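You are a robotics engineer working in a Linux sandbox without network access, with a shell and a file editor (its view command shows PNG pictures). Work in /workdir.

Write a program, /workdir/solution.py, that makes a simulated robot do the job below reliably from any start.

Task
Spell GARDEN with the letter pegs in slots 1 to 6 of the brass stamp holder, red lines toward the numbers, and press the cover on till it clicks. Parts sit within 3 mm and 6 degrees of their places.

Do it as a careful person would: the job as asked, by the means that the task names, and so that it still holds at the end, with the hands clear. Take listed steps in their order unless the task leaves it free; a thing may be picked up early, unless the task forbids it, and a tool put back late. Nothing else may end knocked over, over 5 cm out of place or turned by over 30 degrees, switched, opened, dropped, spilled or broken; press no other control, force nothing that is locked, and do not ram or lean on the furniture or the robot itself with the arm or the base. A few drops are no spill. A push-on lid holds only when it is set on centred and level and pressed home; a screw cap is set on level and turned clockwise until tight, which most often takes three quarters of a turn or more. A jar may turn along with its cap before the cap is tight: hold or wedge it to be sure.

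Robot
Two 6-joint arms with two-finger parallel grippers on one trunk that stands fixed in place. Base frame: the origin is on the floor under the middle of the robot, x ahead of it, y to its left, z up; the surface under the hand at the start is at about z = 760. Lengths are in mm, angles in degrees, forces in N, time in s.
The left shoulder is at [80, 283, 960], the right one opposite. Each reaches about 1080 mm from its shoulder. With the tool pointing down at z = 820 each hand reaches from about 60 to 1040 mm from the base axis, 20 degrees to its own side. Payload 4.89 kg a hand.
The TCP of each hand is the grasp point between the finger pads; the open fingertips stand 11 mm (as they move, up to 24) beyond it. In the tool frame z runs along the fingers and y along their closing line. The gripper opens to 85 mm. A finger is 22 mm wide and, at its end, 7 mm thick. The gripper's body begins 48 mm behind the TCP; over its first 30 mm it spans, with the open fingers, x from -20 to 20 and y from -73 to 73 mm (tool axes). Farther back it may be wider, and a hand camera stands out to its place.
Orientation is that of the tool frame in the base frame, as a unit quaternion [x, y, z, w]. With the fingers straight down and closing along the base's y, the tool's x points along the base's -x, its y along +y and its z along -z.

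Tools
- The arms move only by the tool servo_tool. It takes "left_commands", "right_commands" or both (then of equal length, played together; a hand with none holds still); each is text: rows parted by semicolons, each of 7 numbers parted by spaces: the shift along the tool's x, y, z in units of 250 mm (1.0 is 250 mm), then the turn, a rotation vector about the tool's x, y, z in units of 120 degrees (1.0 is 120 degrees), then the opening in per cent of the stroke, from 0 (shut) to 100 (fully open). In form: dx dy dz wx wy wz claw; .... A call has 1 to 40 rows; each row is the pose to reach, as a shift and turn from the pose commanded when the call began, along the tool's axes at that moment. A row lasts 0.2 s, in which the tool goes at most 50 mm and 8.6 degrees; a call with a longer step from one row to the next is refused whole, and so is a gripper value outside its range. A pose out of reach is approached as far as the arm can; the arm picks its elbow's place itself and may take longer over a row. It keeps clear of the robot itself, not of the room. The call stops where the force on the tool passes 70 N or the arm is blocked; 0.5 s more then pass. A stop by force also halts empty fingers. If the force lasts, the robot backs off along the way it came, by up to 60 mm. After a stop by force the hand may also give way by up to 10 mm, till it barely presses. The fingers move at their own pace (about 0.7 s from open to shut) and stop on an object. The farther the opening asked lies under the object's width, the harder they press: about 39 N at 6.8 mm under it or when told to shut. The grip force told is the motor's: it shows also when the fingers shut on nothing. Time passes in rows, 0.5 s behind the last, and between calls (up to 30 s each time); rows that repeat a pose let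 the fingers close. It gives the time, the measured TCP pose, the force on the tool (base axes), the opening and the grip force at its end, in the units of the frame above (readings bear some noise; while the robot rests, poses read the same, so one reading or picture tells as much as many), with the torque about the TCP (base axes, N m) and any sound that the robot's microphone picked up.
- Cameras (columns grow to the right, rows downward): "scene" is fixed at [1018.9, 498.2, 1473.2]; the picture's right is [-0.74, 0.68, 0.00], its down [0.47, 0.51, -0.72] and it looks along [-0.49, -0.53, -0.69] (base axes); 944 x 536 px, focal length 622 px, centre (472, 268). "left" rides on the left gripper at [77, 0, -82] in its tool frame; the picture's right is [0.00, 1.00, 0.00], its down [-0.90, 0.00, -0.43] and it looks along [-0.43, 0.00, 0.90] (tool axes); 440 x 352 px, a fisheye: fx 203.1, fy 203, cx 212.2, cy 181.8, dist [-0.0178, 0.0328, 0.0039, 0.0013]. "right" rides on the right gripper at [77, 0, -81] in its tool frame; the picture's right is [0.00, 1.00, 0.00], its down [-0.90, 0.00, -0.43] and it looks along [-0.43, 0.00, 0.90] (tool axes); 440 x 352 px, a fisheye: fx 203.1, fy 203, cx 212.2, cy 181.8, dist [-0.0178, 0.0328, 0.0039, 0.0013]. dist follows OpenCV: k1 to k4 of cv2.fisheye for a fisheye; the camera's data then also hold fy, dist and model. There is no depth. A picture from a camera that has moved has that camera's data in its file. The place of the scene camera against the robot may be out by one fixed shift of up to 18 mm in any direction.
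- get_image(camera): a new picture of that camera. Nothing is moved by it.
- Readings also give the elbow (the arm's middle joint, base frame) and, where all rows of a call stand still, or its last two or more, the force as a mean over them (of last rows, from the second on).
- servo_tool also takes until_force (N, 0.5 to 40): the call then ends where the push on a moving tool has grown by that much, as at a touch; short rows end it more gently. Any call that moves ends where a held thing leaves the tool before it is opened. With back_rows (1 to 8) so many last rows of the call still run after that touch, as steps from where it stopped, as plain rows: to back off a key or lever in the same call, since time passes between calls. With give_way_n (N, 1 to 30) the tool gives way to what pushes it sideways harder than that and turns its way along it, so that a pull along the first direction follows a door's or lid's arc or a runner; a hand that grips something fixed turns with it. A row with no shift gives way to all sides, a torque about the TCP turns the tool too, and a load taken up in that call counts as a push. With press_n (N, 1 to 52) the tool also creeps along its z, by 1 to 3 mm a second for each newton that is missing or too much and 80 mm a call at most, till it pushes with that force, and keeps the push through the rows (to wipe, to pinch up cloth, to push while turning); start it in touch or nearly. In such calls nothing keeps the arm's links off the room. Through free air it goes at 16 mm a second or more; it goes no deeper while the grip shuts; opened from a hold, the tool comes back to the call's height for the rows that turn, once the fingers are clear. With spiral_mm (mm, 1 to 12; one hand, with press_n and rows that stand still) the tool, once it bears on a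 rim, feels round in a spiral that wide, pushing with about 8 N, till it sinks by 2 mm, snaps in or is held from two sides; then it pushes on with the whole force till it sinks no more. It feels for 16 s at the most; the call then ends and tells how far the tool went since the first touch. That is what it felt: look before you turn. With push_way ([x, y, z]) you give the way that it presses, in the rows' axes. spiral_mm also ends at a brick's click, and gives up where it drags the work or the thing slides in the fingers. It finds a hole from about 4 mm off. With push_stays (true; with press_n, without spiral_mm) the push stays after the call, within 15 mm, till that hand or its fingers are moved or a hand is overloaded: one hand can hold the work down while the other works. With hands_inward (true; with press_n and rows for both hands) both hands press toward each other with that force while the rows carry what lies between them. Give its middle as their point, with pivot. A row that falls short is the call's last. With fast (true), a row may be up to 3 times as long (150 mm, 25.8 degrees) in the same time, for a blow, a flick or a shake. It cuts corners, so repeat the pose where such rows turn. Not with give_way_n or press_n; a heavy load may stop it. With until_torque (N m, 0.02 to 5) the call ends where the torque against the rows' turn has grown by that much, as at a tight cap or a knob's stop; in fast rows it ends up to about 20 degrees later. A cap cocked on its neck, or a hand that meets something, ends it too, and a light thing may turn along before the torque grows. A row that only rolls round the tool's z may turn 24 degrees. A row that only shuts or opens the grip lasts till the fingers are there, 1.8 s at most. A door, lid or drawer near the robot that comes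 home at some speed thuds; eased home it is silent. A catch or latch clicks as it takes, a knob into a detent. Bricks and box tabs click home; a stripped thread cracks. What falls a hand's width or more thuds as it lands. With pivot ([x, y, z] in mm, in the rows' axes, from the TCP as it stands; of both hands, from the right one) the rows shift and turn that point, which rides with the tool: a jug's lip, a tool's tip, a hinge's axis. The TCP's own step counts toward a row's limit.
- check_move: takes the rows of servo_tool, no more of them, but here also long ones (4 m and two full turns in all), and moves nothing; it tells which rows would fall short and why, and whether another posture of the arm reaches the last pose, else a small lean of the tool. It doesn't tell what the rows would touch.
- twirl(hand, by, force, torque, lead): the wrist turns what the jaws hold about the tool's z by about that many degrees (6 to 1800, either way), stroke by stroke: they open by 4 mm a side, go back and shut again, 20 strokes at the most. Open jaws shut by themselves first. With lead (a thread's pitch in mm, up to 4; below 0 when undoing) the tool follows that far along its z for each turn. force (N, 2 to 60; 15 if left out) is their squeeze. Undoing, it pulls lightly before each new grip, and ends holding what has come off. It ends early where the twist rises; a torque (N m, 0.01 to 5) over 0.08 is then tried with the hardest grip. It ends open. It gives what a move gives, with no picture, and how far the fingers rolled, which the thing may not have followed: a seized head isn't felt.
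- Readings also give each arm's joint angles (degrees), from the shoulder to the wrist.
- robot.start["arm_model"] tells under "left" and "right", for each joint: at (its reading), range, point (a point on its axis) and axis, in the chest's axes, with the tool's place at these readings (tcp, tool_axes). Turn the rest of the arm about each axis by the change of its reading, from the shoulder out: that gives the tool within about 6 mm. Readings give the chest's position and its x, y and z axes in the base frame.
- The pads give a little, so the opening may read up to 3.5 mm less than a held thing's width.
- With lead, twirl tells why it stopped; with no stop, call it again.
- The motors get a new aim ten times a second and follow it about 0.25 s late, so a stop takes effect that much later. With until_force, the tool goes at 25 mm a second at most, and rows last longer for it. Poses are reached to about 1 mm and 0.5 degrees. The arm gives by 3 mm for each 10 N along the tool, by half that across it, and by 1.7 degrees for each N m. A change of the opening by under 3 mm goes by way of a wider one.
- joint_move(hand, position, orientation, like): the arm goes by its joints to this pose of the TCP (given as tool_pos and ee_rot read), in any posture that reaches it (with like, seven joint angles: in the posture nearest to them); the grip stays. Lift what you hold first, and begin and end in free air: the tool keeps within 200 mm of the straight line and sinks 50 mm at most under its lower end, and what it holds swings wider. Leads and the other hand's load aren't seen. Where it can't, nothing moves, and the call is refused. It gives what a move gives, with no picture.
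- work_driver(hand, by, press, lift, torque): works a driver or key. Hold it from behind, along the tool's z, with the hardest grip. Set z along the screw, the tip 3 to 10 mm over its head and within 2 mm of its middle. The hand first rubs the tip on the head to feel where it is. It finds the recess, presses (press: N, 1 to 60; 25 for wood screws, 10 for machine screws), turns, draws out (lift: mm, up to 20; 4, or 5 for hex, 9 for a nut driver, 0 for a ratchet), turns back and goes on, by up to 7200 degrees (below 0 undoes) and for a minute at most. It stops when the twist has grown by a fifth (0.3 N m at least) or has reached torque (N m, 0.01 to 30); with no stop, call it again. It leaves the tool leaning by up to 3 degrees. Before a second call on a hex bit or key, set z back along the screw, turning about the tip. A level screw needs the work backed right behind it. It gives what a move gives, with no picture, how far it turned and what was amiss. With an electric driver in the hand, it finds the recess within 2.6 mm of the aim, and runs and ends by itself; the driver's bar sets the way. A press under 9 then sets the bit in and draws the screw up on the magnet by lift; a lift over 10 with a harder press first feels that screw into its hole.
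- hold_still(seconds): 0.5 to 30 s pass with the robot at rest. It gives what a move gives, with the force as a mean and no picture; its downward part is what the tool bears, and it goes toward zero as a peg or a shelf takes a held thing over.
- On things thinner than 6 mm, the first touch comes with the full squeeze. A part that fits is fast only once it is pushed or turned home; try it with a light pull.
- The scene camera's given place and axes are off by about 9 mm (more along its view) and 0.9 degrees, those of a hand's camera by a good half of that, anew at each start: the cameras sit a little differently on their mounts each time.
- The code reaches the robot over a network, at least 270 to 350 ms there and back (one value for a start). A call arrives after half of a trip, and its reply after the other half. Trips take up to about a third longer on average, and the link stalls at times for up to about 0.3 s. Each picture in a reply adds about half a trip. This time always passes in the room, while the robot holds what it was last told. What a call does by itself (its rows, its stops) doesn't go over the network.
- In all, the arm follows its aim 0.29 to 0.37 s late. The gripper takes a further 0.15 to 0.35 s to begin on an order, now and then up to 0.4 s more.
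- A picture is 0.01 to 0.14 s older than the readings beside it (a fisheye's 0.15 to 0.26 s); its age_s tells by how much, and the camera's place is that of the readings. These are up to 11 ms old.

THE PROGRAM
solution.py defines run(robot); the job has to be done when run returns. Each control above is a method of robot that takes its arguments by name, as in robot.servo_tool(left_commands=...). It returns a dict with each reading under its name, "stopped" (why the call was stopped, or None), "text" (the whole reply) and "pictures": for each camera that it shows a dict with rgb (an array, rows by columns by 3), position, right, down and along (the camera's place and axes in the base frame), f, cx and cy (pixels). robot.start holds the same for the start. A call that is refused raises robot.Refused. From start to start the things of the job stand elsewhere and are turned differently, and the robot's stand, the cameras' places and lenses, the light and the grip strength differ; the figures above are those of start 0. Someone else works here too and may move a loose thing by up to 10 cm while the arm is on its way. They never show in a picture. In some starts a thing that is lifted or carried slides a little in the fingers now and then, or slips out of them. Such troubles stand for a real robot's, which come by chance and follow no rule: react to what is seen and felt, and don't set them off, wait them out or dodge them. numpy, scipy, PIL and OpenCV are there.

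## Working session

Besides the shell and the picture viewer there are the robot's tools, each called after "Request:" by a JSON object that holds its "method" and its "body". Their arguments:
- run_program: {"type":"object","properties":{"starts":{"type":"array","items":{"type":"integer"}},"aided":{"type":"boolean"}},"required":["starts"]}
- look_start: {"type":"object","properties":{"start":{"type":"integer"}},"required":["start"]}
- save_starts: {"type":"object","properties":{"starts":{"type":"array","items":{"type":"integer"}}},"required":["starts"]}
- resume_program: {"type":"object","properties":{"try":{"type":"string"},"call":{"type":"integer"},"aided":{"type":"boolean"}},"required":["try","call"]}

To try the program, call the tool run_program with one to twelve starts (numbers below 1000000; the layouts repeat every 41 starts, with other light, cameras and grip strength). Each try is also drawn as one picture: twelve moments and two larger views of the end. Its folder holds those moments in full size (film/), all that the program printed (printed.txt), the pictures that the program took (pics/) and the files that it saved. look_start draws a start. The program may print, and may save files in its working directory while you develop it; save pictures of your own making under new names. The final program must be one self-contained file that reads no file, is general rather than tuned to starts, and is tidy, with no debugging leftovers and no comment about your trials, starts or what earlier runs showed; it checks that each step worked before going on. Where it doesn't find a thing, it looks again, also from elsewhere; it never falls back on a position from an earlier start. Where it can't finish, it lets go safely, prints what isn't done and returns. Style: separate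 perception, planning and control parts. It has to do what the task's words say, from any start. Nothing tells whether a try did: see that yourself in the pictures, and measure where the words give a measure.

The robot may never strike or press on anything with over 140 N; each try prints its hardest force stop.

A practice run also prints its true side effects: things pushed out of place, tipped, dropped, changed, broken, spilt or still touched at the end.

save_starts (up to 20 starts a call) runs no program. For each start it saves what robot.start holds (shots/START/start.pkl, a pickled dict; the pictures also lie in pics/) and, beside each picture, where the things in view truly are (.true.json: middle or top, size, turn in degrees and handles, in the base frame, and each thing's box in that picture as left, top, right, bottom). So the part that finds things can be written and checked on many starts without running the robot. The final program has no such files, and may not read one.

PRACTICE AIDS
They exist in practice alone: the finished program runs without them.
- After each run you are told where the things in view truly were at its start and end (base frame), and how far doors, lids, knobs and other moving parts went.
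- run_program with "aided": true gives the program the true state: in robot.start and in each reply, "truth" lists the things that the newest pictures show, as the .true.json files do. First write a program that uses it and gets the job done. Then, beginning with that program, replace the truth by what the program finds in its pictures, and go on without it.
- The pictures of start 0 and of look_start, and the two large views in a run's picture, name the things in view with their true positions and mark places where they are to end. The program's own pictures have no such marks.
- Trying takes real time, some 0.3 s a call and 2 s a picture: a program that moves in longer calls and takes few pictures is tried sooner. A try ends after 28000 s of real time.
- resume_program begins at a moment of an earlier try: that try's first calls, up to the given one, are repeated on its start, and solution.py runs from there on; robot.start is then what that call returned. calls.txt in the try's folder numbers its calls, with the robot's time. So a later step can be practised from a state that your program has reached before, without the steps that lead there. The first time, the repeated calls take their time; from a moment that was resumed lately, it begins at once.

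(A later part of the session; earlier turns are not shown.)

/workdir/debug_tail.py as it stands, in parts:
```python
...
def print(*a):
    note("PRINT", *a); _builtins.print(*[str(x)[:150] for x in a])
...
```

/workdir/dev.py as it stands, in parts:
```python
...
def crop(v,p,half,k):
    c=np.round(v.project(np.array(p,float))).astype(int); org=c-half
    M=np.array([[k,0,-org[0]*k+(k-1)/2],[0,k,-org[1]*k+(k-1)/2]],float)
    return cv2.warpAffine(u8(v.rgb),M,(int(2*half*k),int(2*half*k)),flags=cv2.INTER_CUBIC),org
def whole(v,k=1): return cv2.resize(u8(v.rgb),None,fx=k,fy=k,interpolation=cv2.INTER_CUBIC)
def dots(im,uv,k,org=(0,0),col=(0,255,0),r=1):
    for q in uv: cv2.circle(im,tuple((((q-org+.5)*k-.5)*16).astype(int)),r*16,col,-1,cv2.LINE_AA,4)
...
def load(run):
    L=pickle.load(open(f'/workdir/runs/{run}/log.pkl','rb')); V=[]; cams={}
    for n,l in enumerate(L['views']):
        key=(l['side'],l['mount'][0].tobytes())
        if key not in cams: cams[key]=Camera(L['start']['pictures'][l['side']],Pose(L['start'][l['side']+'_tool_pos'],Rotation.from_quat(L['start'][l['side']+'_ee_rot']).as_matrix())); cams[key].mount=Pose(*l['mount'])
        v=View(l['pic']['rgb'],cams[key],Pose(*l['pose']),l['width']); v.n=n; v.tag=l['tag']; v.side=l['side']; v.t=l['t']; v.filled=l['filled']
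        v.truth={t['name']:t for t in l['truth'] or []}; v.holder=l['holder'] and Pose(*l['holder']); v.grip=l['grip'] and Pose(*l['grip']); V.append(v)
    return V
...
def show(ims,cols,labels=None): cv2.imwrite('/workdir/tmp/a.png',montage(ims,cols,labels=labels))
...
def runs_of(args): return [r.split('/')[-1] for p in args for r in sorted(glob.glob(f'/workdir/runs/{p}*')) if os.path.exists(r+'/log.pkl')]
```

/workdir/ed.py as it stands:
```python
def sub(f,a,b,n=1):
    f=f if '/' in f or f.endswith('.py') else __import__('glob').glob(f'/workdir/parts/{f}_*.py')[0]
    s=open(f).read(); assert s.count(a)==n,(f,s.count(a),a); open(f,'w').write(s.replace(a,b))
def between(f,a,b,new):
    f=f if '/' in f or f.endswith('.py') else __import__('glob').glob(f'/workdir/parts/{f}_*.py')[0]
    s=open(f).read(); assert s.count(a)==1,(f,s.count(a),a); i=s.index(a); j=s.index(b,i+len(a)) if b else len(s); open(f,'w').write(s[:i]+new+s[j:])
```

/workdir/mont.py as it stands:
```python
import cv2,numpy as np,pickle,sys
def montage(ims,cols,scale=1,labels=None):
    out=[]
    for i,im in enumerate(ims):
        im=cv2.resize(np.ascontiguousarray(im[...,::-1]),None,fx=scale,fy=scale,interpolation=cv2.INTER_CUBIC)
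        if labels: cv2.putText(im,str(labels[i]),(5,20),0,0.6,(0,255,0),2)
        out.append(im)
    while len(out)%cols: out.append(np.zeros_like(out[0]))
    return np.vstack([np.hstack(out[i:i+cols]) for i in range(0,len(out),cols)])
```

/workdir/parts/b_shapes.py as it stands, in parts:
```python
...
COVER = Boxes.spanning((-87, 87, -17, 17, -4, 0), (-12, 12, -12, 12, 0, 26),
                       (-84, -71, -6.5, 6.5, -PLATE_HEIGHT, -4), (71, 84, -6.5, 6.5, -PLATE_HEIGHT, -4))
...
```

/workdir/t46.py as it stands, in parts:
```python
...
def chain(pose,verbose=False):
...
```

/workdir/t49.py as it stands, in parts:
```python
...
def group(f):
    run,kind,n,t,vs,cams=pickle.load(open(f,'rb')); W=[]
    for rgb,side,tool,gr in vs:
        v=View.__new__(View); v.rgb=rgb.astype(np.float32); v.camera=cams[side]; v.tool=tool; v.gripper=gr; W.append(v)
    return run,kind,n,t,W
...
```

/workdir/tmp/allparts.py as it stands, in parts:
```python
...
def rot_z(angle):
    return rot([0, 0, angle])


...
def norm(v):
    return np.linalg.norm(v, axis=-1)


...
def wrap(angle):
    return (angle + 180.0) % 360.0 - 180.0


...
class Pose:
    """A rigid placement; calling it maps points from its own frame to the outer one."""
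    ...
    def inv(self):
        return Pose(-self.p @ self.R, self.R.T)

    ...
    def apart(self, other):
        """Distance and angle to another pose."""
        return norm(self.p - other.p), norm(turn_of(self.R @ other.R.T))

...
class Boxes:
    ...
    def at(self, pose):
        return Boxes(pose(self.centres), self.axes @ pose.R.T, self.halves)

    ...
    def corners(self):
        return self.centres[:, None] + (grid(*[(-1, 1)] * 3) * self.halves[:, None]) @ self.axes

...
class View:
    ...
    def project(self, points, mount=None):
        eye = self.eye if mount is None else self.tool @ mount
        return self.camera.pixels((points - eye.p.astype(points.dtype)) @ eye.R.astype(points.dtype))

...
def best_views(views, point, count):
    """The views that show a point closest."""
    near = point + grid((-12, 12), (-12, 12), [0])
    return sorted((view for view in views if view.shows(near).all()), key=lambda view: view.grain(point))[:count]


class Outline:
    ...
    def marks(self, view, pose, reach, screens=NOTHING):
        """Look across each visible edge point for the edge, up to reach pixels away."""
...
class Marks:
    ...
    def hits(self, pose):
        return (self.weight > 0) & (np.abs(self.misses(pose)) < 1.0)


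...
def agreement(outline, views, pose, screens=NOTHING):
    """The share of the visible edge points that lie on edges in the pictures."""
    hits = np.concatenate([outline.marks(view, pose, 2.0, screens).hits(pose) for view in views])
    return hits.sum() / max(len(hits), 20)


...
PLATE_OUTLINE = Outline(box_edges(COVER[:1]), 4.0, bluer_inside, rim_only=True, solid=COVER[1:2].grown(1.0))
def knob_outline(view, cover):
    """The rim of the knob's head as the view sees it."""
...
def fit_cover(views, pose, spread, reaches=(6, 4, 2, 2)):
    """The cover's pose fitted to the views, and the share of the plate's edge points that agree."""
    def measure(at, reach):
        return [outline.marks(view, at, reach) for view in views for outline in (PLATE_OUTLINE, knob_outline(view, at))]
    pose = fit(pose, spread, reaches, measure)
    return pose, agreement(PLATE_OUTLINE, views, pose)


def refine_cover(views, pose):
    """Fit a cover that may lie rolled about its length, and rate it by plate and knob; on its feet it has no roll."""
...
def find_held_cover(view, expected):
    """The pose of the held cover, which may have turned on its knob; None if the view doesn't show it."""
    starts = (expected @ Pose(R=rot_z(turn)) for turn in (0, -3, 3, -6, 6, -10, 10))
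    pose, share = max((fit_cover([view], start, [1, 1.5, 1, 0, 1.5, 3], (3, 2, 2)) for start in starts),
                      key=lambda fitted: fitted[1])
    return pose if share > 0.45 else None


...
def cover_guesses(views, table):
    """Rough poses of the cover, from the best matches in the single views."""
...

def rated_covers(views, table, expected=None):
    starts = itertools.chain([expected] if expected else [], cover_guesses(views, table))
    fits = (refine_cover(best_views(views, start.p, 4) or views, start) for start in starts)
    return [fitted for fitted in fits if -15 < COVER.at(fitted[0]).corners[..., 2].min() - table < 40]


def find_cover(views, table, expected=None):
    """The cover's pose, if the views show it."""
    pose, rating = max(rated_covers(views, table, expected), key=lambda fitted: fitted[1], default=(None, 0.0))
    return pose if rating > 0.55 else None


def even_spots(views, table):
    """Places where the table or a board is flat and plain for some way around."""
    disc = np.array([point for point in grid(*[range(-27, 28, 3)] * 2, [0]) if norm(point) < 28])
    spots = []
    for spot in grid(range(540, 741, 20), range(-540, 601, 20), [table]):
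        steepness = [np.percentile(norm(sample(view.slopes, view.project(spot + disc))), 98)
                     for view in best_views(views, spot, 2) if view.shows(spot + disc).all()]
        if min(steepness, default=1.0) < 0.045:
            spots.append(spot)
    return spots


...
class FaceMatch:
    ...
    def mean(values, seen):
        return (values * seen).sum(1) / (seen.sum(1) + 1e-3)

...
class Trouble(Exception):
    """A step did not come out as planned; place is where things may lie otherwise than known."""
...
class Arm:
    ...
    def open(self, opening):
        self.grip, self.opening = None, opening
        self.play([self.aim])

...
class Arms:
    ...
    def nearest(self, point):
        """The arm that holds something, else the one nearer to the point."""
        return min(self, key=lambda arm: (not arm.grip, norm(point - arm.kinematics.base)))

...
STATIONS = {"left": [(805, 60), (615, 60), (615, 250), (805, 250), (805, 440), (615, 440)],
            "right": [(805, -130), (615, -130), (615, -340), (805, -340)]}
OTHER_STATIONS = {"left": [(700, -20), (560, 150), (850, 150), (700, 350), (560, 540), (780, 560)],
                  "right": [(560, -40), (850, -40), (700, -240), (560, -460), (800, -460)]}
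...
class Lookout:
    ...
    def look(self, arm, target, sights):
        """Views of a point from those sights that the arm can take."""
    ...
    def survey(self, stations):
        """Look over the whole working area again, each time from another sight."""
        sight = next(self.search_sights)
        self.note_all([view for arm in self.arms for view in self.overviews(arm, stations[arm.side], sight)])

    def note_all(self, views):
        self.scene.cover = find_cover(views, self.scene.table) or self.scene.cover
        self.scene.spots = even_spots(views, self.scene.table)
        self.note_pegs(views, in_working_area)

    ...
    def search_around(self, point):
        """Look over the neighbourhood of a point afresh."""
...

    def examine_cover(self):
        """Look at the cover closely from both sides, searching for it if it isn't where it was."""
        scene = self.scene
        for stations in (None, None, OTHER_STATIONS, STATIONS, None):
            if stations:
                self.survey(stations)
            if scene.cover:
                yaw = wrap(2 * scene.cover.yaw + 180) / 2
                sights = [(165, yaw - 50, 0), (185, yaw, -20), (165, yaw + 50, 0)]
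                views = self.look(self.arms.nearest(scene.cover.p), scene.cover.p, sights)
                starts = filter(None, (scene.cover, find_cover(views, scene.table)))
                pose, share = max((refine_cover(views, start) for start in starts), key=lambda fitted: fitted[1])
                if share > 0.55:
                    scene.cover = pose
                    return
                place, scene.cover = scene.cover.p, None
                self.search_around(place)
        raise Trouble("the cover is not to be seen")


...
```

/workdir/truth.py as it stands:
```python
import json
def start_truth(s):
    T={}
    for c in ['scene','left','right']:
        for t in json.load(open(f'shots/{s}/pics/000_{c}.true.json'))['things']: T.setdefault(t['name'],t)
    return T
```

```bash
cd /workdir; cat t49.py; echo ------; cat t48.py; echo -----; cat dev.py; echo ----; cat ed.py; echo ----; cat rep.py; echo ---; cat debug_tail.py; echo ---; cat faults.py; echo; cat t43.py
```

```text
from dev import *
def group(f):
    run,kind,n,t,vs,cams=pickle.load(open(f,'rb')); W=[]
    for rgb,side,tool,gr in vs:
        v=View.__new__(View); v.rgb=rgb.astype(np.float32); v.camera=cams[side]; v.tool=tool; v.gripper=gr; W.append(v)
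    return run,kind,n,t,W
if __name__=='__main__':
  F=sorted(glob.glob('tmp/cg/*.pkl'))[int(sys.argv[1])::2]
  for f in F:
    run,kind,n,t,W=group(f); t0=time.time()
    R=rated_covers(W,760.)
    def err(p): return norm(p.p-t['centre']),abs(np.degrees(np.arccos(np.clip(p.R[2,2],-1,1)))-t['tilt'])
    ok=lambda p: err(p)[0]<7 and err(p)[1]<12
    g=max((r for r in R if ok(r[0])),key=lambda r:r[1],default=None)
    near=max((r[1] for r in R if not ok(r[0]) and err(r[0])[0]<45),default=0); far=max((r[1] for r in R if err(r[0])[0]>=45),default=0)
    print(f[-7:-4],run,kind,n,'tilt',t['tilt'],'good %.2f'%(g[1] if g else 0),'err %.1f %.0f'%err(g[0]) if g else '','near %.2f far %.2f'%(near,far),'t %.0f'%(time.time()-t0),'BAD' if not g or g[1]<max(near,far,.6) else '',flush=True)
------
"""collect groups of views that show the cover at rest, with its truth"""
from dev import *
os.makedirs('tmp/cg',exist_ok=True); k=0
for run in runs_of(['013','014','015','016','017','019','020','021']):
    V=load(run); groups=[]
    for v in V:
        kind='first' if 'first_survey/overviews' in v.tag else 'around' if 'search_around' in v.tag else 'survey' if '/survey/' in v.tag else 'exam' if 'examine_cover/look' in v.tag else None
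        if not kind: continue
        if groups and groups[-1][0]==kind and (groups[-1][1][-1].n==v.n-1 or kind=='first') and len(groups[-1][1])<(3 if kind in('exam','around') else 11): groups[-1][1].append(v)
        else: groups.append((kind,[v]))
    seen={}; last=None
    for kind,W in groups:
        prev=[v.truth['clear cover'] for v in V[:W[-1].n+1] if 'clear cover' in v.truth]
        now=[v.truth['clear cover'] for v in W if 'clear cover' in v.truth]
        nxt=[v.truth['clear cover'] for v in V[W[-1].n:] if 'clear cover' in v.truth]
        t=now[-1] if now else (nxt[0] if nxt and run=='021_start46' else None)
        if not t: continue
        if not best_views(W,np.array(t['centre'],float),1): continue
        key=(kind,tuple(np.round(np.array(t['centre'])/8)),round(t['tilt']/8))
        seen[key]=seen.get(key,0)+1
        if seen[key]>(3 if run.startswith('021') else 1): continue
        pickle.dump((run,kind,W[0].n,t,[(v.rgb.astype(np.uint8),v.side,v.tool,v.gripper) for v in W],{v.side:v.camera for v in W}),open('tmp/cg/%03d.pkl'%k,'wb')); k+=1
print(k)
-----
"""offline helpers: load the parts, load logs"""
import sys,pickle,glob,json,time,os
from mont import montage
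from truth import start_truth
SRC=''.join(open(f).read() for f in sorted(glob.glob('/workdir/parts/[a-y]_*.py')))
open('/workdir/tmp/allparts.py','w').write(SRC)
sys.path.insert(0,'/workdir/tmp')
from allparts import *
np.set_printoptions(precision=2,suppress=True,linewidth=170)
def u8(a): return np.clip(a,0,255).astype(np.uint8)
def load_old(run):
    L=pickle.load(open(f'runs/{run}/log.pkl','rb')); cams={}; V=[]
    for l in L:
        if l['side']=='scene': continue
        if l['side'] not in cams: cams[l['side']]=Camera(l['pic'],Pose(*l['pose']))
        v=View(l['pic']['rgb'],cams[l['side']],Pose(*l['pose']),min(85,l.get('width',85))); v.tag=l['tag']; v.side=l['side']; v.truth=l.get('truth'); V.append(v)
    return V,cams
E12=[(i,j) for i in range(8) for j in range(i) if bin(i^j).count('1')==1]
def crop(v,p,half,k):
    c=np.round(v.project(np.array(p,float))).astype(int); org=c-half
    M=np.array([[k,0,-org[0]*k+(k-1)/2],[0,k,-org[1]*k+(k-1)/2]],float)
    return cv2.warpAffine(u8(v.rgb),M,(int(2*half*k),int(2*half*k)),flags=cv2.INTER_CUBIC),org
def whole(v,k=1): return cv2.resize(u8(v.rgb),None,fx=k,fy=k,interpolation=cv2.INTER_CUBIC)
def dots(im,uv,k,org=(0,0),col=(0,255,0),r=1):
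    for q in uv: cv2.circle(im,tuple((((q-org+.5)*k-.5)*16).astype(int)),r*16,col,-1,cv2.LINE_AA,4)
def draw(im,v,B,k,org=(0,0),col=(0,255,0)):
    for c in B.corners:
        for i,j in E12:
            uv=v.project(c[i]+np.linspace(0,1,8)[:,None]*(c[j]-c[i]))
            cv2.polylines(im,[(((uv-org+.5)*k-.5)*16).astype(np.int32)],False,col,1,cv2.LINE_AA,4)
def load_cal(run):
    V,cams=load_old(run); s=int(run.split('start')[1]); M=pickle.load(open('tmp/mounts2.pkl','rb'))
    for side in cams:
        if (s,side) in M: cams[side].mount=Pose(*M[s,side])
    return V,cams
def flat(v,pose,w,h,res):
    u=(np.arange(int(w*res))+.5)/res-w/2; t=-((np.arange(int(h*res))+.5)/res-h/2)
    P=pose.p+u[None,:,None]*pose.R[:,0]+t[:,None,None]*pose.R[:,1]
    m=v.project(P).astype(np.float32)
    return cv2.remap(v.rgb,m[...,0],m[...,1],cv2.INTER_CUBIC)
def top_pose(t): return Pose(t['centre'],rot_z(t['yaw'])).at_height(t['foot_top_z'][1])
def load(run):
    L=pickle.load(open(f'/workdir/runs/{run}/log.pkl','rb')); V=[]; cams={}
    for n,l in enumerate(L['views']):
        key=(l['side'],l['mount'][0].tobytes())
        if key not in cams: cams[key]=Camera(L['start']['pictures'][l['side']],Pose(L['start'][l['side']+'_tool_pos'],Rotation.from_quat(L['start'][l['side']+'_ee_rot']).as_matrix())); cams[key].mount=Pose(*l['mount'])
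        v=View(l['pic']['rgb'],cams[key],Pose(*l['pose']),l['width']); v.n=n; v.tag=l['tag']; v.side=l['side']; v.t=l['t']; v.filled=l['filled']
        v.truth={t['name']:t for t in l['truth'] or []}; v.holder=l['holder'] and Pose(*l['holder']); v.grip=l['grip'] and Pose(*l['grip']); V.append(v)
    return V
def held_letter(v):
    p=(v.tool@v.grip.inv())(PEG_MIDDLE); c=[(norm(p-t['centre']),k[7].upper(),t) for k,t in v.truth.items() if 'peg' in k]
    return min(c,key=lambda c:c[0]) if c else (99,None,None)
def true_holder(V,v):
    """holder pose from the truth of the nearest view that has it (rounded to 1 mm and 1 degree)"""
    t=min((w for w in V if 'stamp holder' in w.truth),key=lambda w:abs(w.n-v.n-0.1*0)).truth['stamp holder']
    return Pose([t['centre'][0],t['centre'][1],t['foot_top_z'][0]+20],rot_z(t['yaw']))@Pose([0,3,0])
def show(ims,cols,labels=None): cv2.imwrite('/workdir/tmp/a.png',montage(ims,cols,labels=labels))
def load_best(run):
    V=load(run); M=pickle.load(open('/workdir/tmp/best_mounts.pkl','rb'))
    for v in V:
        if (run,v.side) in M: v.camera.mount=Pose(*M[run,v.side])
    return V
def runs_of(args): return [r.split('/')[-1] for p in args for r in sorted(glob.glob(f'/workdir/runs/{p}*')) if os.path.exists(r+'/log.pkl')]
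----
def sub(f,a,b,n=1):
    f=f if '/' in f or f.endswith('.py') else __import__('glob').glob(f'/workdir/parts/{f}_*.py')[0]
    s=open(f).read(); assert s.count(a)==n,(f,s.count(a),a); open(f,'w').write(s.replace(a,b))
def between(f,a,b,new):
    f=f if '/' in f or f.endswith('.py') else __import__('glob').glob(f'/workdir/parts/{f}_*.py')[0]
    s=open(f).read(); assert s.count(a)==1,(f,s.count(a),a); i=s.index(a); j=s.index(b,i+len(a)) if b else len(s); open(f,'w').write(s[:i]+new+s[j:])
----
"""short report of runs: python rep.py 013"""
import sys,glob,re
import numpy as np
for d in sorted(glob.glob(f'/workdir/runs/{sys.argv[1]}*')):
    try: L=open(d+'/notes.txt').read().split('\n')
    except FileNotFoundError: print(d,'no notes'); continue
    cnt=lambda s: sum(s in l for l in L)
    F=[np.linalg.norm(eval(re.search(r' F (\[.*?\])',l).group(1))) for l in L if ' F [' in l]
    print('==',d.split('/')[-1],[l.strip() for l in L if 'END' in l],'views',sum(bool(re.match(r'\s*[\d.]+\s+view\d',l)) for l in L),'takes',cnt('> take'),'exam',cnt('> examine '),'around',cnt('> search_around'),'survey',cnt('> survey'),'spiral',cnt('spiral_mm'),'maxF %.0f'%max(F,default=0))
    for l in L:
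        if 'PRINT' in l and 'is set and' not in l or 'Error' in l: print('    ',' '.join(l.split())[:170])
    H=set(re.findall(r"heard: ([^']*)",' '.join(L)))
    if H!={'snap'}: print('     heard',H)
---


# ---------------------------------------------------------------- development logging
import pickle as _pickle, time as _time, builtins as _builtins, traceback as _tb, functools as _ft, re as _re
np.set_printoptions(precision=2, suppress=True, linewidth=200)
_LOG = dict(views=[], calls=[], start=None); _STATE = dict(t=0.0, truth={}, depth=0, job=None)
def note(*a):
    with open("notes.txt", "a") as f: _builtins.print("%6.1f" % _STATE["t"], " " * _STATE["depth"], *a, file=f)
def print(*a):
    note("PRINT", *a); _builtins.print(*[str(x)[:150] for x in a])
def _fmt(x):
    if isinstance(x, Pose): return "<%s yaw %.1f z%s>" % (x.p, x.yaw, x.R[:, 2])
    if isinstance(x, Peg): return "Peg(%s mid %s yaw %.1f z%s like %.2f ev %.2f)" % (x.letter, x.middle, x.pose.yaw, x.pose.R[:, 2], x.likeness, x.evidence)
    if isinstance(x, Arm): return x.side
    if isinstance(x, View): return "view%s" % getattr(x, "n", "")
    if isinstance(x, Pickup): return "Pickup(%s w%.0f open %.0f cost %.1f %s)" % (x.side, x.grip.width, x.opening, x.cost, _fmt(x.grip.tool))
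    if isinstance(x, (list, tuple)): return "[" + ("\n            " if x and isinstance(x[0], Peg) else " ").join(_fmt(y) for y in x) + "]"
    if isinstance(x, (float, np.floating)): return "%.2f" % x
    if isinstance(x, (int, str, bool, dict, type(None), np.ndarray, np.bool_)): return str(x)
    return "_"
def _trace(owner, name, args=True, brief=False):
    f = owner[name] if isinstance(owner, dict) else getattr(owner, name)
    @_ft.wraps(f)
    def g(*a, **k):
        if not brief: note(">", name, _fmt([x for x in a if _fmt(x) != "_"]) if args else "")
        _STATE["depth"] += 1; t = _time.process_time()
        try: r = f(*a, **k)
        finally: _STATE["depth"] -= 1
        if brief or r is not None: note("<", name, _fmt(r), "cpu %.1f" % (_time.process_time() - t))
        return r
    if isinstance(owner, dict): owner[name] = g
    else: setattr(owner, name, g)
for _owner, _names in ((Job, "set_letter restore pick_peg insert check_seated proofread set_cover pick_cover press_on take put_down fit_in"),
                       (Lookout, "find_holder calibrate survey search_around examine examine_cover candidate")):
    for _n in _names.split():
        if hasattr(_owner, _n): _trace(_owner, _n)
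for _n in "calibrate find_pegs find_cover find_holder track_holder confirm_peg find_held_peg find_held_cover letters_seated".split():
    if _n in globals(): _trace(globals(), _n, brief=True)
_trace(Planner, "regrip", brief=True)
_photo = Arm.photograph
def _photograph(self):
    v = _photo(self); v.n = len(_LOG["views"]); job = _STATE["job"]; pic = _STATE["pic"]
    stack = [f.name for f in _tb.extract_stack() if f.name not in ("g", "_photograph")][-6:]
    _LOG["views"].append(dict(side=self.side, pic=pic, pose=(v.tool.p, v.tool.R), width=self.read("grip_width"), tag="/".join(stack), t=_STATE["t"],
                              mount=(self.camera.mount.p, self.camera.mount.R), truth=_STATE.get("seen"), filled=job.scene.filled,
                              holder=job.scene.holder and (job.scene.holder.p, job.scene.holder.R), grip=self.grip and (self.grip.tool.p, self.grip.tool.R)))
    note("view%d" % v.n, self.side, "/".join(stack[-3:]), v.tool.p)
    return v
Arm.photograph = _photograph
_play = Arm.play
def _logged_play(self, poses, **o):
    try: return _play(self, poses, **o)
    finally:
        r = self.reading; extra = [l[:110] for l in r["text"].split("\n") if not _re.match("left|right|chest|time", l)]
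        if o or extra or len(poses) == 1:
            note("  .", self.side, len(poses), o, self.pose.p, "err", self.pose.p - poses[-1].p, "F", self.read("contact_force"), "M", self.read("moment"), "w", self.read("grip_width"), self.read("finger_force"), extra)
Arm.play = _logged_play
class _Proxy:
    def __init__(self, robot): self.robot, self.start, self.Refused = robot, robot.start, robot.Refused
    def __getattr__(self, name):
        def call(**k):
            r = getattr(self.robot, name)(**k); _STATE["t"] = r.get("time") or _STATE["t"]
            _LOG["calls"].append((name, k, r))
            if name == "get_image": _STATE["pic"] = r["pictures"][k["camera"]]; _STATE["seen"] = r.get("truth")
            for t in r.get("truth") or []:
                t = {"yaw": 0, "tilt": 0, "foot_top_z": 0, "centre": [0, 0, 0], **t}
                old = _STATE["truth"].get(t["name"]); _STATE["truth"][t["name"]] = t
                if old and (norm(np.array(old["centre"]) - t["centre"]) > 1.5 or abs(wrap(old["yaw"] - t["yaw"])) > 1.5 or old["tilt"] != t["tilt"]):
                    note("    TRUE", t["name"], t["centre"], "yaw", t["yaw"], "tilt", t["tilt"], t["foot_top_z"])
            return r
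        return call
_init = Job.__init__
def _job_init(self, robot): _init(self, robot); _STATE["job"] = self
Job.__init__ = _job_init
_run = run
def run(robot):
    _LOG["start"] = dict(robot.start); t0 = _time.time()
    try: _run(_Proxy(robot))
    except BaseException: note(_tb.format_exc()); raise
    finally:
        note("END real %.0f cpu %.0f" % (_time.time() - t0, _time.process_time()))
        if type(robot).__name__ != "Replay": _pickle.dump(_LOG, open("log.pkl", "wb"))
---


# ---------------------------------------------------------------- practice only: let go on purpose
# FAULTS: thing -> list of (phase, argument); each is used once
FAULTS = __FAULTS__
def _let_go(arm):
    note("FAULT: letting go at", arm.pose.p); grip = arm.grip
    arm.opening = grip.width + 12; arm.grip = None; arm.play([arm.aim]); arm.losses.append(arm.pose.p)
    raise Trouble(f"the {arm.side} hand lost what it held (on purpose)", arm.pose.p)
_fit_in = Job.fit_in
def _faulty_fit_in(self, arm, place, depth, sight):
    name = "cover" if arm.grip.solid is COVER else self.letter_in_hand
    if FAULTS.get(name):
        kind, height, shift, turn = FAULTS[name].pop(0)
        if kind == "holder":
            self.arms.go(arm, self.above(arm, place, SAFE_HEIGHT - HOLDER_HEIGHT + depth)); sight(arm)
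            self.arms.go(arm, self.above(arm, place @ Pose(shift, rot(turn)), height))
        elif kind == "moving":
            self.arms.go(arm, arm.aim.at_height(self.scene.table + TRAVEL_HEIGHT))
            poses = line(arm.aim, Pose(arm.aim.p + shift, rot(turn) @ arm.aim.R), 45.0); poses += poses[-1:] * 2
            steps = [arm.aim.inv() @ pose for pose in poses]
            rows = [np.r_[s.p / 250, turn_of(s.R) / 120, 100 * (arm.opening if i < height else 45) / FULL_OPENING] for i, s in enumerate(steps)]
            arm.reading = arm.robot.servo_tool(**{arm.side + "_commands": "; ".join(" ".join(f"{v:.6f}" for v in r) for r in rows)}); arm.aim = arm.pose
        elif kind == "side":
            cover = arm.aim @ arm.grip.tool.inv()
            self.arms.go(arm, arm.aim.shifted(height * UP)); self.arms.go(arm, (cover @ Pose(R=rot(np.array(turn) * .8))).shifted(height * UP) @ arm.grip.tool)
        elif kind == "here":
            self.arms.go(arm, Pose(arm.aim.p + shift + height * UP, rot(turn) @ arm.aim.R))
        else:
            self.arms.go(arm, Pose(self.scene.peg(kind).pose.p + shift + (height + 50) * UP, rot(turn) @ arm.aim.R))
        _let_go(arm)
    return _fit_in(self, arm, place, depth, sight)
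Job.fit_in = _faulty_fit_in
_job_init2 = Job.__init__
def _patient(self, robot): _job_init2(self, robot); self.patience = 30
Job.__init__ = _patient
if FAULTS.get("only_cover"):
    def _do(self):
        self.persist(self.lookout.first_survey, tries=2)
        self.covered = self.persist(self.set_cover, tries=FAULTS["only_cover"])
    Job.do = _do

from dev import *
import allparts as A
cases=pickle.load(open('tmp/cover_cases.pkl','rb'))
held=[v for v in cases if 'sight_cover' in v.tag]
def old(inner,outer): return norm(inner - outer) * ramp(tint(inner, BLUENESS) - tint(outer, BLUENESS), -0.005, 0.03)
def mk(keep,lo,hi,g0,g1,cap=999):
    def f(inner,outer):
        r=inner-keep*outer
        return np.minimum(old(inner,outer),cap)*ramp(tint(r,BLUENESS),lo,hi)*ramp(r[...,1]/(inner[...,1]+10),g0,g1)
    return f
def single(v,exp): return fit_cover([v],exp,[1,1.5,1,0,1.5,4])
def multi(v,exp): return max((fit_cover([v],exp@Pose(R=rot_z(t)),[1,1.5,1,0,1.5,3],(4,3,2,2)) for t in (0,-4,4)),key=lambda f:f[1])
def multi2(v,exp): return max((fit_cover([v],exp@Pose(R=rot_z(t)),[1,1.5,1,0,1.5,3],(3,2,2)) for t in (0,-3,3,-6,6)),key=lambda f:f[1])
for name,f in [('old',old),('a',mk(.45,-.04,.04,.1,.3)),('b',mk(.45,-.08,0,.1,.3)),('c',mk(.35,-.1,-.02,.2,.4)),('d',mk(.45,-.08,0,.0,.2))]:
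  for how in (single,multi,multi2):
    A.PLATE_OUTLINE.contrast=f; rows=[]
    for v in held:
        exp=v.tool@v.grip.inv(); pose,share=how(v,exp); t=v.true
        rows.append((norm(pose.p[:2]-t['centre'][:2]),abs(wrap(2*(pose.yaw-t['yaw']))/2),share))
    rows=np.array(rows); print(name,how.__name__,'pos med %.2f max %.2f'%(np.median(rows[:,0]),rows[:,0].max()),'yaw med %.2f max %.2f'%(np.median(rows[:,1]),rows[:,1].max()),'share',np.percentile(rows[:,2],[0,10,50]), [(v.run[-2:],v.n,r[:2].round(1).tolist()) for v,r in zip(held,rows) if r[0]>2.2 or r[1]>1.5])
```

```bash
cd /workdir; cat tmp/o1.txt tmp/o2.txt | sort | grep BAD; echo; cat tmp/o1.txt tmp/o2.txt | sort | grep first | awk '{print $8, $9,$10,$11,$12,$13,$14,$15,$16,$17}' | sort | head -70
```

```text
002 013_start13 first 6 tilt 3 good 0.38 err 1.3 0 near 0.43 far 0.31 t 10 BAD
008 014_start11 around 29 tilt 3 good 0.00  near 0.00 far 0.46 t 4 BAD
013 015_start26 first 6 tilt 0 good 0.54 err 2.2 0 near 0.52 far 0.00 t 10 BAD
044 017_start43 around 31 tilt 3 good 0.00  near 0.00 far 0.23 t 4 BAD
049 017_start46 survey 28 tilt 3 good 0.39 err 1.0 1 near 0.38 far 0.46 t 11 BAD
053 017_start49 around 37 tilt 3 good 0.00  near 0.00 far 0.24 t 4 BAD
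055 017_start51 first 6 tilt 3 good 0.56 err 2.4 1 near 0.47 far 0.26 t 9 BAD
056 017_start51 around 53 tilt 3 good 0.00  near 0.00 far 0.43 t 4 BAD
078 019_start56 around 64 tilt 3 good 0.00  near 0.00 far 0.36 t 4 BAD
086 019_start59 around 27 tilt 3 good 0.00  near 0.00 far 0.34 t 4 BAD
131 021_start29 exam 32 tilt 46 good 0.00  near 0.52 far 0.00 t 5 BAD
141 021_start46 survey 43 tilt 3 good 0.59 err 1.4 0 near 0.26 far 0.55 t 12 BAD
147 021_start46 around 98 tilt 3 good 0.58 err 0.7 0 near 0.47 far 0.00 t 5 BAD

0.38 err 1.3 0 near 0.43 far 0.31 t 10
0.54 err 2.2 0 near 0.52 far 0.00 t 10
0.56 err 2.4 1 near 0.47 far 0.26 t 9
0.67 err 1.7 1 near 0.45 far 0.00 t 10
0.72 err 0.5 0 near 0.40 far 0.21 t 10
0.79 err 0.6 0 near 0.55 far 0.00 t 11
0.79 err 0.6 1 near 0.50 far 0.14 t 10
0.80 err 1.5 0 near 0.44 far 0.31 t 10
0.80 err 1.7 0 near 0.47 far 0.32 t 11
0.81 err 0.5 1 near 0.42 far 0.00 t 11
0.81 err 0.9 1 near 0.48 far 0.13 t 10
0.84 err 0.8 1 near 0.42 far 0.28 t 10
0.85 err 1.1 0 near 0.43 far 0.30 t 10
0.85 err 1.8 0 near 0.46 far 0.00 t 11
0.86 err 1.3 0 near 0.48 far 0.26 t 10
0.87 err 3.0 0 near 0.44 far 0.33 t 10
0.88 err 0.9 0 near 0.42 far 0.00 t 10
0.88 err 1.2 0 near 0.49 far 0.00 t 11
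0.88 err 1.6 0 near 0.45 far 0.00 t 10
0.89 err 1.1 0 near 0.38 far 0.00 t 10
0.89 err 1.1 0 near 0.47 far 0.38 t 10
0.89 err 1.5 0 near 0.39 far 0.16 t 10
0.89 err 1.7 0 near 0.50 far 0.00 t 10
0.90 err 0.9 0 near 0.50 far 0.00 t 10
0.90 err 1.9 0 near 0.51 far 0.38 t 11
0.91 err 3.1 0 near 0.41 far 0.33 t 9
0.92 err 1.4 0 near 0.45 far 0.22 t 10
0.93 err 1.5 0 near 0.44 far 0.43 t 10
0.93 err 1.6 0 near 0.52 far 0.41 t 10
0.94 err 1.5 0 near 0.45 far 0.26 t 11
0.95 err 1.4 0 near 0.48 far 0.00 t 10
0.98 err 1.5 0 near 0.43 far 0.00 t 10
0.99 err 1.1 0 near 0.45 far 0.36 t 9
```

```bash
cd /workdir; cat > t50.py <<'E'
from t49 import *
ims=[];labs=[]
for k in sys.argv[1:]:
    run,kind,n,t,W=group(f'tmp/cg/{k}.pkl')
    R=rated_covers(W,760.)
    c=np.array(t['centre'],float)
    g=min(R,key=lambda r:norm(r[0].p-c)+.3*abs(np.degrees(np.arccos(np.clip(r[0].R[2,2],-1,1)))-t['tilt'])-5*r[1]) if R else None
    pose=g[0] if g else Pose(c,rot_z(t['yaw']))
    for v in best_views(W,c,4):
        im,org=crop(v,c,90,2.2)
        ms=[o.marks(v,pose,2.) for o in (PLATE_OUTLINE,knob_outline(v,pose))]
        for m in ms:
            h=m.hits(pose); px=v.project(pose(m.points))
            dots(im,px[h],2.2,org,(0,255,0)); dots(im,px[~h],2.2,org,(255,0,0))
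        ims.append(im); labs.append(f"{k} {run} p{ms[0].hits(pose).mean():.2f} k{ms[1].hits(pose).mean():.2f}")
show(ims,4,labs)
E
python t50.py 002 013 055 049
```

```text
(no output)
```

View /workdir/tmp/a.png

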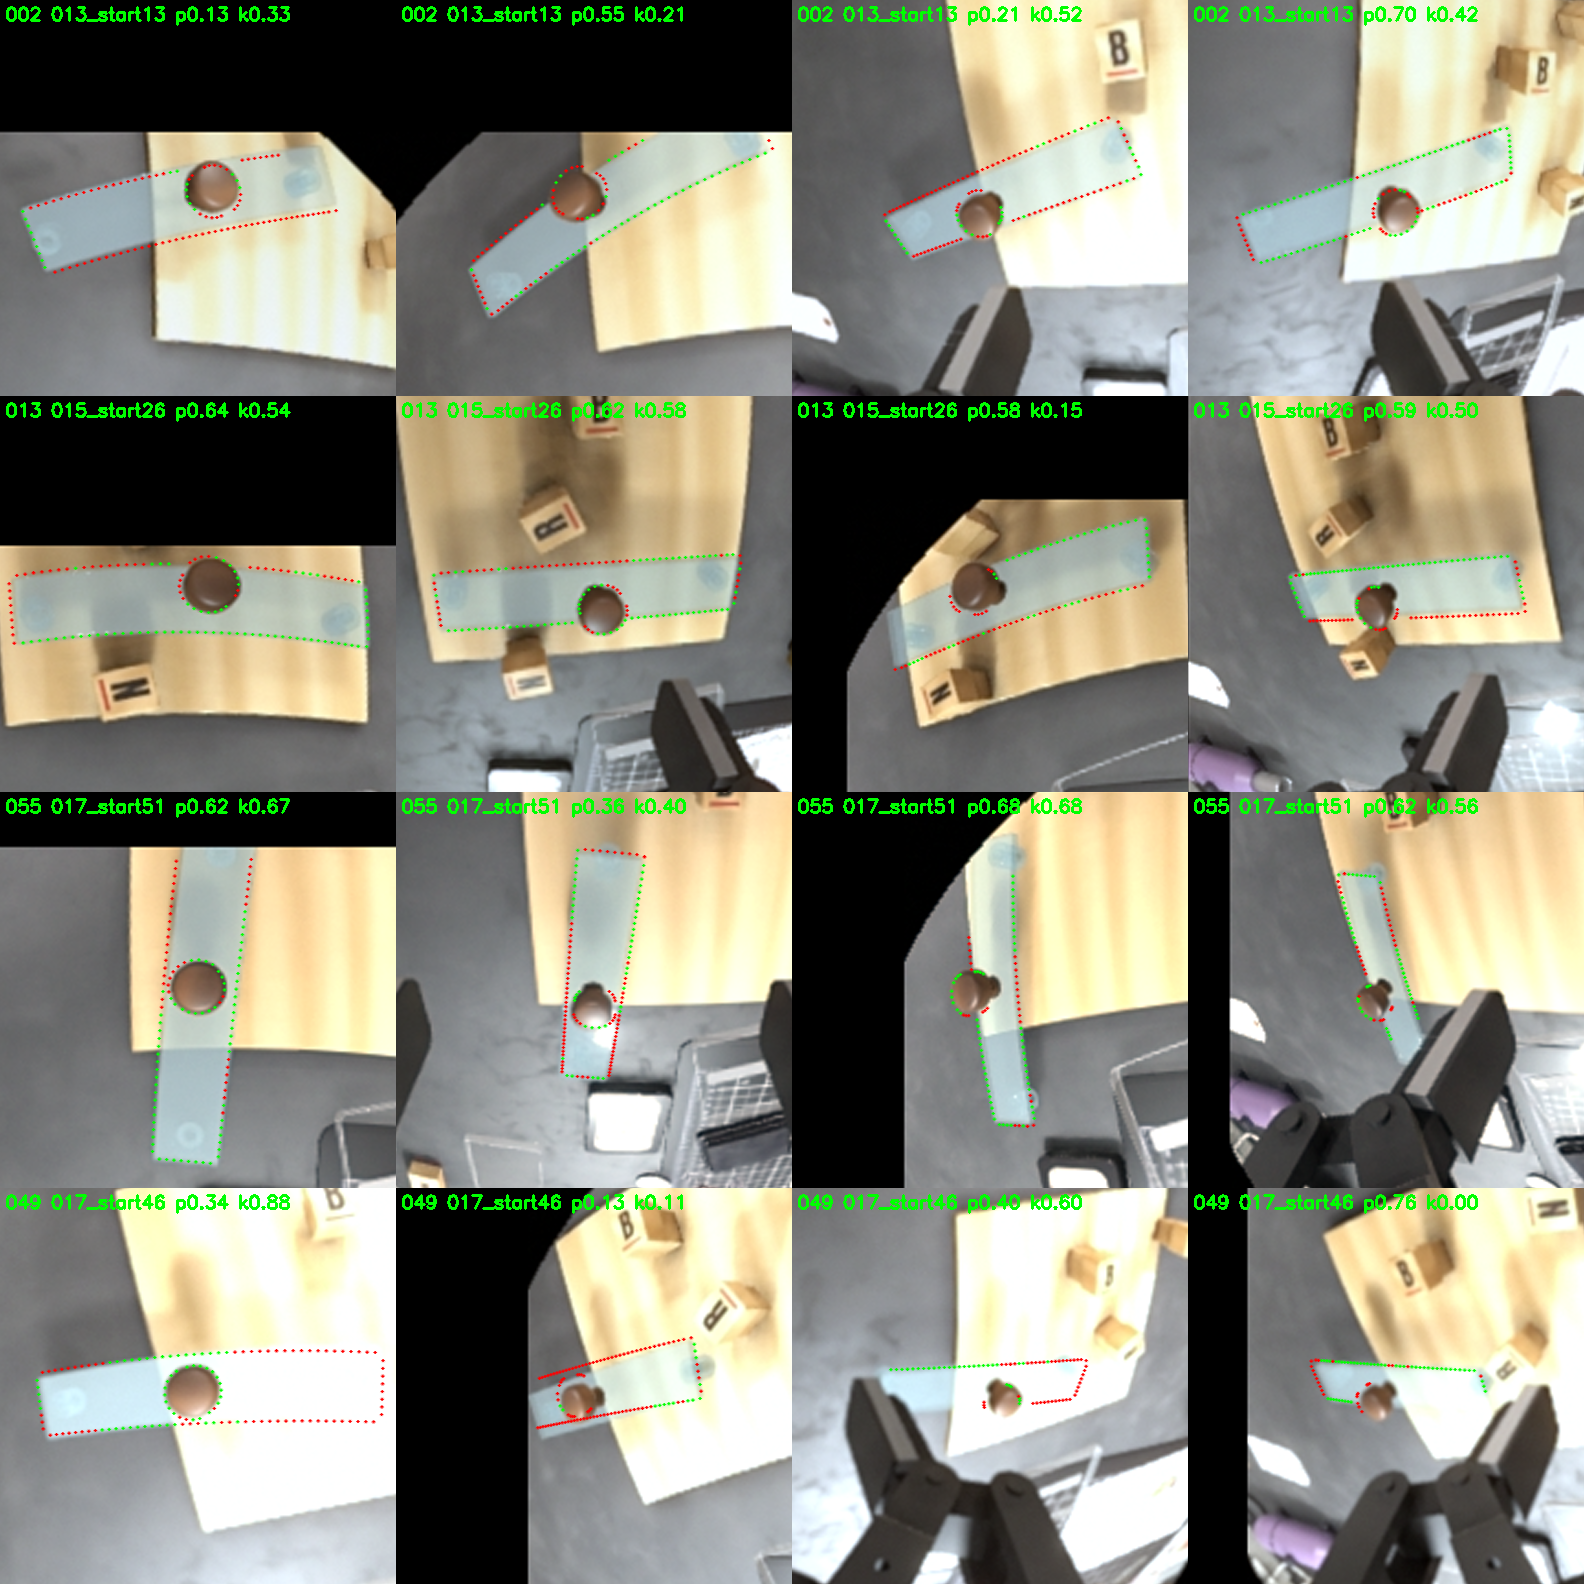

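```bash
cd /workdir; python - <<'E'
from ed import *
between('d','def rated_covers','def even_spots','''def find_cover(views, table, expected=None, least_rating=0.4):
    """The cover's pose, if the views show it so well."""
    starts = itertools.chain([expected] if expected else [], cover_guesses(views, table))
    fits = [refine_cover(best_views(views, start.p, 4) or views, start) for start in starts]
    fits = [(pose, rating) for pose, rating in fits
            if rating > least_rating and -15 < COVER.at(pose).corners[..., 2].min() - table < 40]
    return max(fits, key=lambda fitted: fitted[1])[0] if fits else None


''')
sub('h','self.scene.cover = find_cover(views, self.scene.table) or self.scene.cover','self.scene.cover = find_cover(views, self.scene.table, self.scene.cover) or self.scene.cover')
between('h','    def examine_cover','\n\n# =====','''    def examine_cover(self):
        """Look at the cover closely from several sides, searching for it if it isn't where it was."""
        scene = self.scene
        for attempt, stations in enumerate((None, None, OTHER_STATIONS, STATIONS, None)):
            if stations:
                self.survey(stations)
            if scene.cover:
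                place, yaw = scene.cover.p, wrap(2 * scene.cover.yaw + 180) / 2 + 20 * attempt
                sights = [(165, yaw - 50, 0), (185, yaw, -20), (170, yaw, 30), (165, yaw + 50, 0)]
                views = self.look(self.arms.nearest(place), place, sights)
                scene.cover = find_cover(views, scene.table, scene.cover, 0.55 - 0.03 * attempt)
                if scene.cover:
                    return
                self.search_around(place)
        raise Trouble("the cover is not to be seen")
''')
E
cat > t51.py <<'E'
"""held cover and pick_cover checks with the present outlines"""
from dev import *
cases=pickle.load(open('tmp/cover_cases.pkl','rb'))
held=[v for v in cases if 'sight_cover' in v.tag]; rows=[]
for v in held:
    exp=v.tool@v.grip.inv(); pose=find_held_cover(v,exp); t=v.true
    if pose is None: print('none',v.run,v.n); continue
    rows.append((norm(pose.p[:2]-t['centre'][:2]),abs(wrap(2*(pose.yaw-t['yaw']))/2),agreement(PLATE_OUTLINE,[v],pose)))
rows=np.array(rows); print(len(rows),np.percentile(rows,[0,10,50,90,100],axis=0))
print(set(v.tag.split('/')[-2] for v in cases))
E
python t51.py
```

```text
49 [[0.08 0.01 0.69]
 [0.32 0.06 0.77]
 [0.67 0.33 0.91]
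 [1.58 0.82 0.97]
 [1.92 2.28 0.98]]
{'fit_in', 'examine_cover', 'set_cover'}
```

```bash
cd /workdir; cat >> t51.py <<'E'
S=[]
for v in held:
    exp=v.tool@v.grip.inv(); pose=find_held_cover(v,exp); t=v.true
    e=abs(wrap(2*(pose.yaw-t['yaw']))/2)
    if e>1: print(v.run,v.n,e,t['yaw'],t['tilt'],pose.yaw,exp.yaw)
for run in runs_of(['019','020','021']):
    V=load(run)
    for i,v in enumerate(V):
        if 'pick_cover' in v.tag:
            W=[w for w in V[max(0,i-3):i] if 'examine_cover/look' in w.tag]
            c=find_cover(W,760.,None,.55) if W else None
            if c is None: print(run,v.n,'no exam'); continue
            p,s=fit_cover([v],c,[1,1,.5,0,.5,1],(3,2,2)); t=v.truth.get('clear cover') or W[-1].truth.get('clear cover')
            print(run,v.n,'share %.2f'%s,'moved %.1f %.1f'%p.apart(c), 'err %.1f %.1f'%(norm(c.p-t['centre']),norm(p.p-t['centre'])) if t else '', t and t['tilt'],flush=True)
E
python t51.py | tail -n +6
```

```text
{'examine_cover', 'fit_in', 'set_cover'}
017_start45 54 1.253241646801996 -30.0 0 148.746758353198 147.38562369020417
017_start53 58 1.0168909991627118 24.0 1 25.016890999162708 24.854283787580364
019_start64 85 2.2826702849017124 -59.0 0 118.71732971509827 118.3503928403808
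019_start42 53 share 0.98 moved 0.3 0.2 err 1.6 1.4 3
019_start42 62 share 0.93 moved 0.3 0.2 err 2.1 1.9 0
019_start44 108 share 0.98 moved 0.2 0.2 err 1.7 1.5 0
019_start46 66 share 0.60 moved 1.0 0.6 err 1.4 2.2 3
019_start48 70 share 0.92 moved 1.0 0.1 err 2.4 1.4 0
019_start56 82 share 0.94 moved 0.7 0.1 err 1.7 1.5 3
019_start57 93 share 1.00 moved 0.3 0.0 err 1.6 1.4 3
019_start58 64 share 0.99 moved 0.4 0.2 err 2.0 1.7 0
019_start59 62 share 0.94 moved 0.7 0.1 err 1.8 2.0 3
019_start60 66 share 1.00 moved 0.7 0.2 err 2.1 1.9 3
019_start61 66 share 0.79 moved 1.2 0.1 err 2.3 3.2 0
019_start62 73 share 0.82 moved 0.4 0.3 err 1.5 1.6 3
019_start64 84 share 0.83 moved 0.3 0.1 err 1.1 1.3 3
020_start29 28 share 0.54 moved 1.2 1.0 err 2.1 3.1 3
020_start29 35 share 0.90 moved 0.6 0.4 err 1.9 2.5 103
020_start29 39 share 0.94 moved 0.4 0.3 err 2.1 1.8 3
020_start29 46 share 0.42 moved 1.9 0.2 err 8.6 8.5 114
020_start29 50 share 0.98 moved 1.2 0.1 err 3.5 2.7 116
020_start29 57 share 0.99 moved 0.3 0.2 err 2.2 2.3 61
020_start29 61 share 0.93 moved 0.4 0.0 err 1.5 1.4 3
020_start29 68 share 0.98 moved 1.5 0.1 err 3.3 2.4 114
020_start29 72 share 0.97 moved 1.2 0.4 err 4.1 3.1 116
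020_start29 76 share 0.98 moved 1.0 0.3 err 3.8 3.0 116
020_start29 80 share 0.98 moved 1.2 0.1 err 4.1 3.2 116
020_start29 84 share 0.98 moved 1.4 0.4 err 4.0 3.1 116
020_start29 88 share 0.91 moved 0.3 0.3 err 1.6 1.8 103
020_start29 92 share 0.89 moved 0.6 0.3 err 1.9 1.6 3
020_start29 100 share 0.65 moved 2.9 0.1 err 3.4 0.9 111
020_start29 104 share 0.88 moved 1.1 0.9 err 1.8 2.0 103
020_start29 111 share 0.90 moved 0.5 0.2 err 1.7 2.2 103
020_start29 115 share 0.99 moved 0.2 0.2 err 1.2 1.3 3
020_start46 28 share 0.73 moved 1.7 0.9 err 1.8 3.4 3
020_start46 35 share 0.72 moved 0.7 0.2 err 2.4 2.3 96
020_start46 39 share 0.93 moved 0.5 0.4 err 2.2 2.6 0
020_start46 46 share 1.00 moved 0.0 0.2 err 1.8 1.7 63
020_start46 50 share 1.00 moved 1.3 0.2 err 2.0 2.6 0
020_start46 66 share 0.70 moved 0.4 0.5 err 1.9 2.1 90
021_start29 28 share 0.72 moved 1.9 0.5 err 2.6 4.1 3
021_start29 35 share 0.97 moved 0.6 0.2 err 2.0 2.6 46
021_start29 39 share 0.98 moved 0.3 0.2 err 2.2 1.9 0
021_start29 49 share 0.90 moved 1.9 0.7 err 2.4 0.7 63
021_start29 53 share 0.98 moved 1.8 0.3 err 2.2 1.5 63
021_start29 57 share 0.98 moved 1.4 0.2 err 2.0 1.7 63
021_start29 61 share 0.98 moved 1.3 0.2 err 1.8 1.7 63
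021_start29 65 share 1.00 moved 1.9 0.3 err 2.2 2.3 63
021_start29 69 share 1.00 moved 3.4 0.6 err 3.5 1.8 63
021_start46 28 share 0.73 moved 1.4 0.7 err 2.1 3.3 3
021_start46 67 share 0.98 moved 2.9 0.9 err 2.1 3.8 3
021_start46 115 share 0.57 moved 1.4 0.5 err 1.7 2.9 3
021_start46 122 share 0.78 moved 1.3 0.7 err 2.4 3.6 3
021_start46 140 share 0.52 moved 0.5 0.3 err 1.6 2.0 63
021_start46 144 share 1.00 moved 1.1 0.1 err 2.0 2.4 0
021_start46 152 share 0.97 moved 1.1 2.2 err 2.5 2.4 103
021_start46 156 share 0.93 moved 1.1 0.2 err 2.5 1.8 103
021_start46 160 share 1.00 moved 1.0 0.5 err 1.9 1.7 0
021_start46 168 share 1.00 moved 1.9 0.5 err 2.2 2.0 63
021_start46 172 share 0.99 moved 1.0 0.6 err 2.3 2.2 0
```

```bash
cd /workdir; cat > t52.py <<'E'
from dev import *
cases=pickle.load(open('tmp/cover_cases.pkl','rb'))
ims=[];labs=[]
for v in cases:
    if 'sight_cover' in v.tag and v.run=='019_start64':
        exp=v.tool@v.grip.inv(); t=v.true
        for turn in (0,-3,3,-6,6,-10,10):
            p,s=fit_cover([v],exp@Pose(R=rot_z(turn)),[1,1.5,1,0,1.5,3],(3,2,2)); print(v.n,turn,p.p,round(p.yaw,1),round(s,2),t['centre'],t['yaw'])
        pose=find_held_cover(v,exp); im=whole(v,2)
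        for o in (PLATE_OUTLINE,knob_outline(v,pose)):
            m=o.marks(v,pose,2.); h=m.hits(pose); px=v.project(pose(m.points))
            dots(im,px[h],2,(0,0),(0,255,0)); dots(im,px[~h],2,(0,0),(255,0,0))
        ims.append(im); labs.append(str(v.n))
show(ims,2,labs)
E
python t52.py; grep -n -A25 "> press_on" runs/019_start64/notes.txt | cut -c1-220 | head -60
```

```text
85 0 [658.14 -45.73 858.51] 120.1 0.77 [658.0, -44.0, 860.0] -59.0
85 -3 [656.68 -43.09 858.67] 118.7 0.78 [658.0, -44.0, 860.0] -59.0
85 3 [657.89 -45.2  858.68] 119.9 0.73 [658.0, -44.0, 860.0] -59.0
85 -6 [657.95 -45.02 858.56] 119.2 0.72 [658.0, -44.0, 860.0] -59.0
85 6 [658.67 -43.87 858.48] 121.1 0.77 [658.0, -44.0, 860.0] -59.0
85 -10 [657.34 -44.98 859.15] 112.0 0.15 [658.0, -44.0, 860.0] -59.0
85 10 [657.51 -45.4  858.84] 125.7 0.23 [658.0, -44.0, 860.0] -59.0
86 0 [659.24 -44.11 826.86] 119.8 0.95 [659.0, -44.0, 828.0] -60.0
86 -3 [659.06 -43.82 826.86] 119.6 0.95 [659.0, -44.0, 828.0] -60.0
86 3 [659.09 -43.82 826.83] 119.6 0.95 [659.0, -44.0, 828.0] -60.0
86 -6 [659.65 -43.76 826.9 ] 117.2 0.46 [659.0, -44.0, 828.0] -60.0
86 6 [659.27 -44.17 826.86] 119.8 0.95 [659.0, -44.0, 828.0] -60.0
86 -10 [659.44 -43.67 827.09] 108.5 0.27 [659.0, -44.0, 828.0] -60.0
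86 10 [659.3  -43.8  827.05] 123.1 0.33 [659.0, -44.0, 828.0] -60.0
403: 641.6   > press_on [right <[ 0.  0. 24.] yaw 180.0 z[0. 0. 1.]>]
404- 641.6    > fit_in [right <[ 0.  0. 24.] yaw 180.0 z[0. 0. 1.]> 15.00]
405- 645.7         TRUE clear cover [658.0, -44.0, 860.0] yaw -59.0 tilt 0 [834.0, 885.0]
406- 645.7     view85 right press_on/fit_in/sight_cover [658.4 -44.  888.8]
407- 645.7     < track_holder <[657.93 -44.84 780.51] yaw -61.7 z[0. 0. 1.]> cpu 0.0
408- 649.4         TRUE clear cover [659.0, -44.0, 828.0] yaw -60.0 tilt 1 [801.0, 854.0]
409- 649.4       . right 10 {'until_force': 4} [658.8 -43.3 856.5] err [ 0.29 -0.46  2.83] F [0.2, 0.5, -0.5] M [0.0, 0.01, -0.02] w 23.6 37.0 []
410- 649.4     view86 right press_on/fit_in/sight_cover [658.8 -43.3 856.5]
411- 649.4     < track_holder <[657.8  -44.73 780.51] yaw -61.6 z[0. 0. 1.]> cpu 0.0
412- 653.6         TRUE clear cover [658.0, -44.0, 805.0] yaw -62.0 tilt 0 [780.0, 830.0]
413- 653.6       . right 13 {'until_force': 8} [657.7 -44.5 833.7] err [ 0.2  -0.74  3.44] F [1.2, -0.3, 4.4] M [0.15, 0.12, -0.01] w 23.6 36.4 ['heard: snap']
414- 655.4      . right 4 {'until_force': 12} [657.7 -44.5 833.7] err [ 0.2  -0.74  8.44] F [-0.2, 1.3, 14.5] M [0.09, 0.15, 0.01] w 23.6 36.9 []
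415- 657.6      . right 1 {} [657.7 -44.5 833.7] err [ 0.2  -0.74  8.44] F [0.0, -0.1, -0.5] M [-0.03, 0.03, -0.01] w 40.6 0.0 []
416- 659.2  > restore [S]
417- 659.2  > restore [B]
418- 659.2  > restore [T]
419- 663.8  PRINT GARDEN is set and the cover has clicked on.
420- 663.8  END real 668 cpu 48
```

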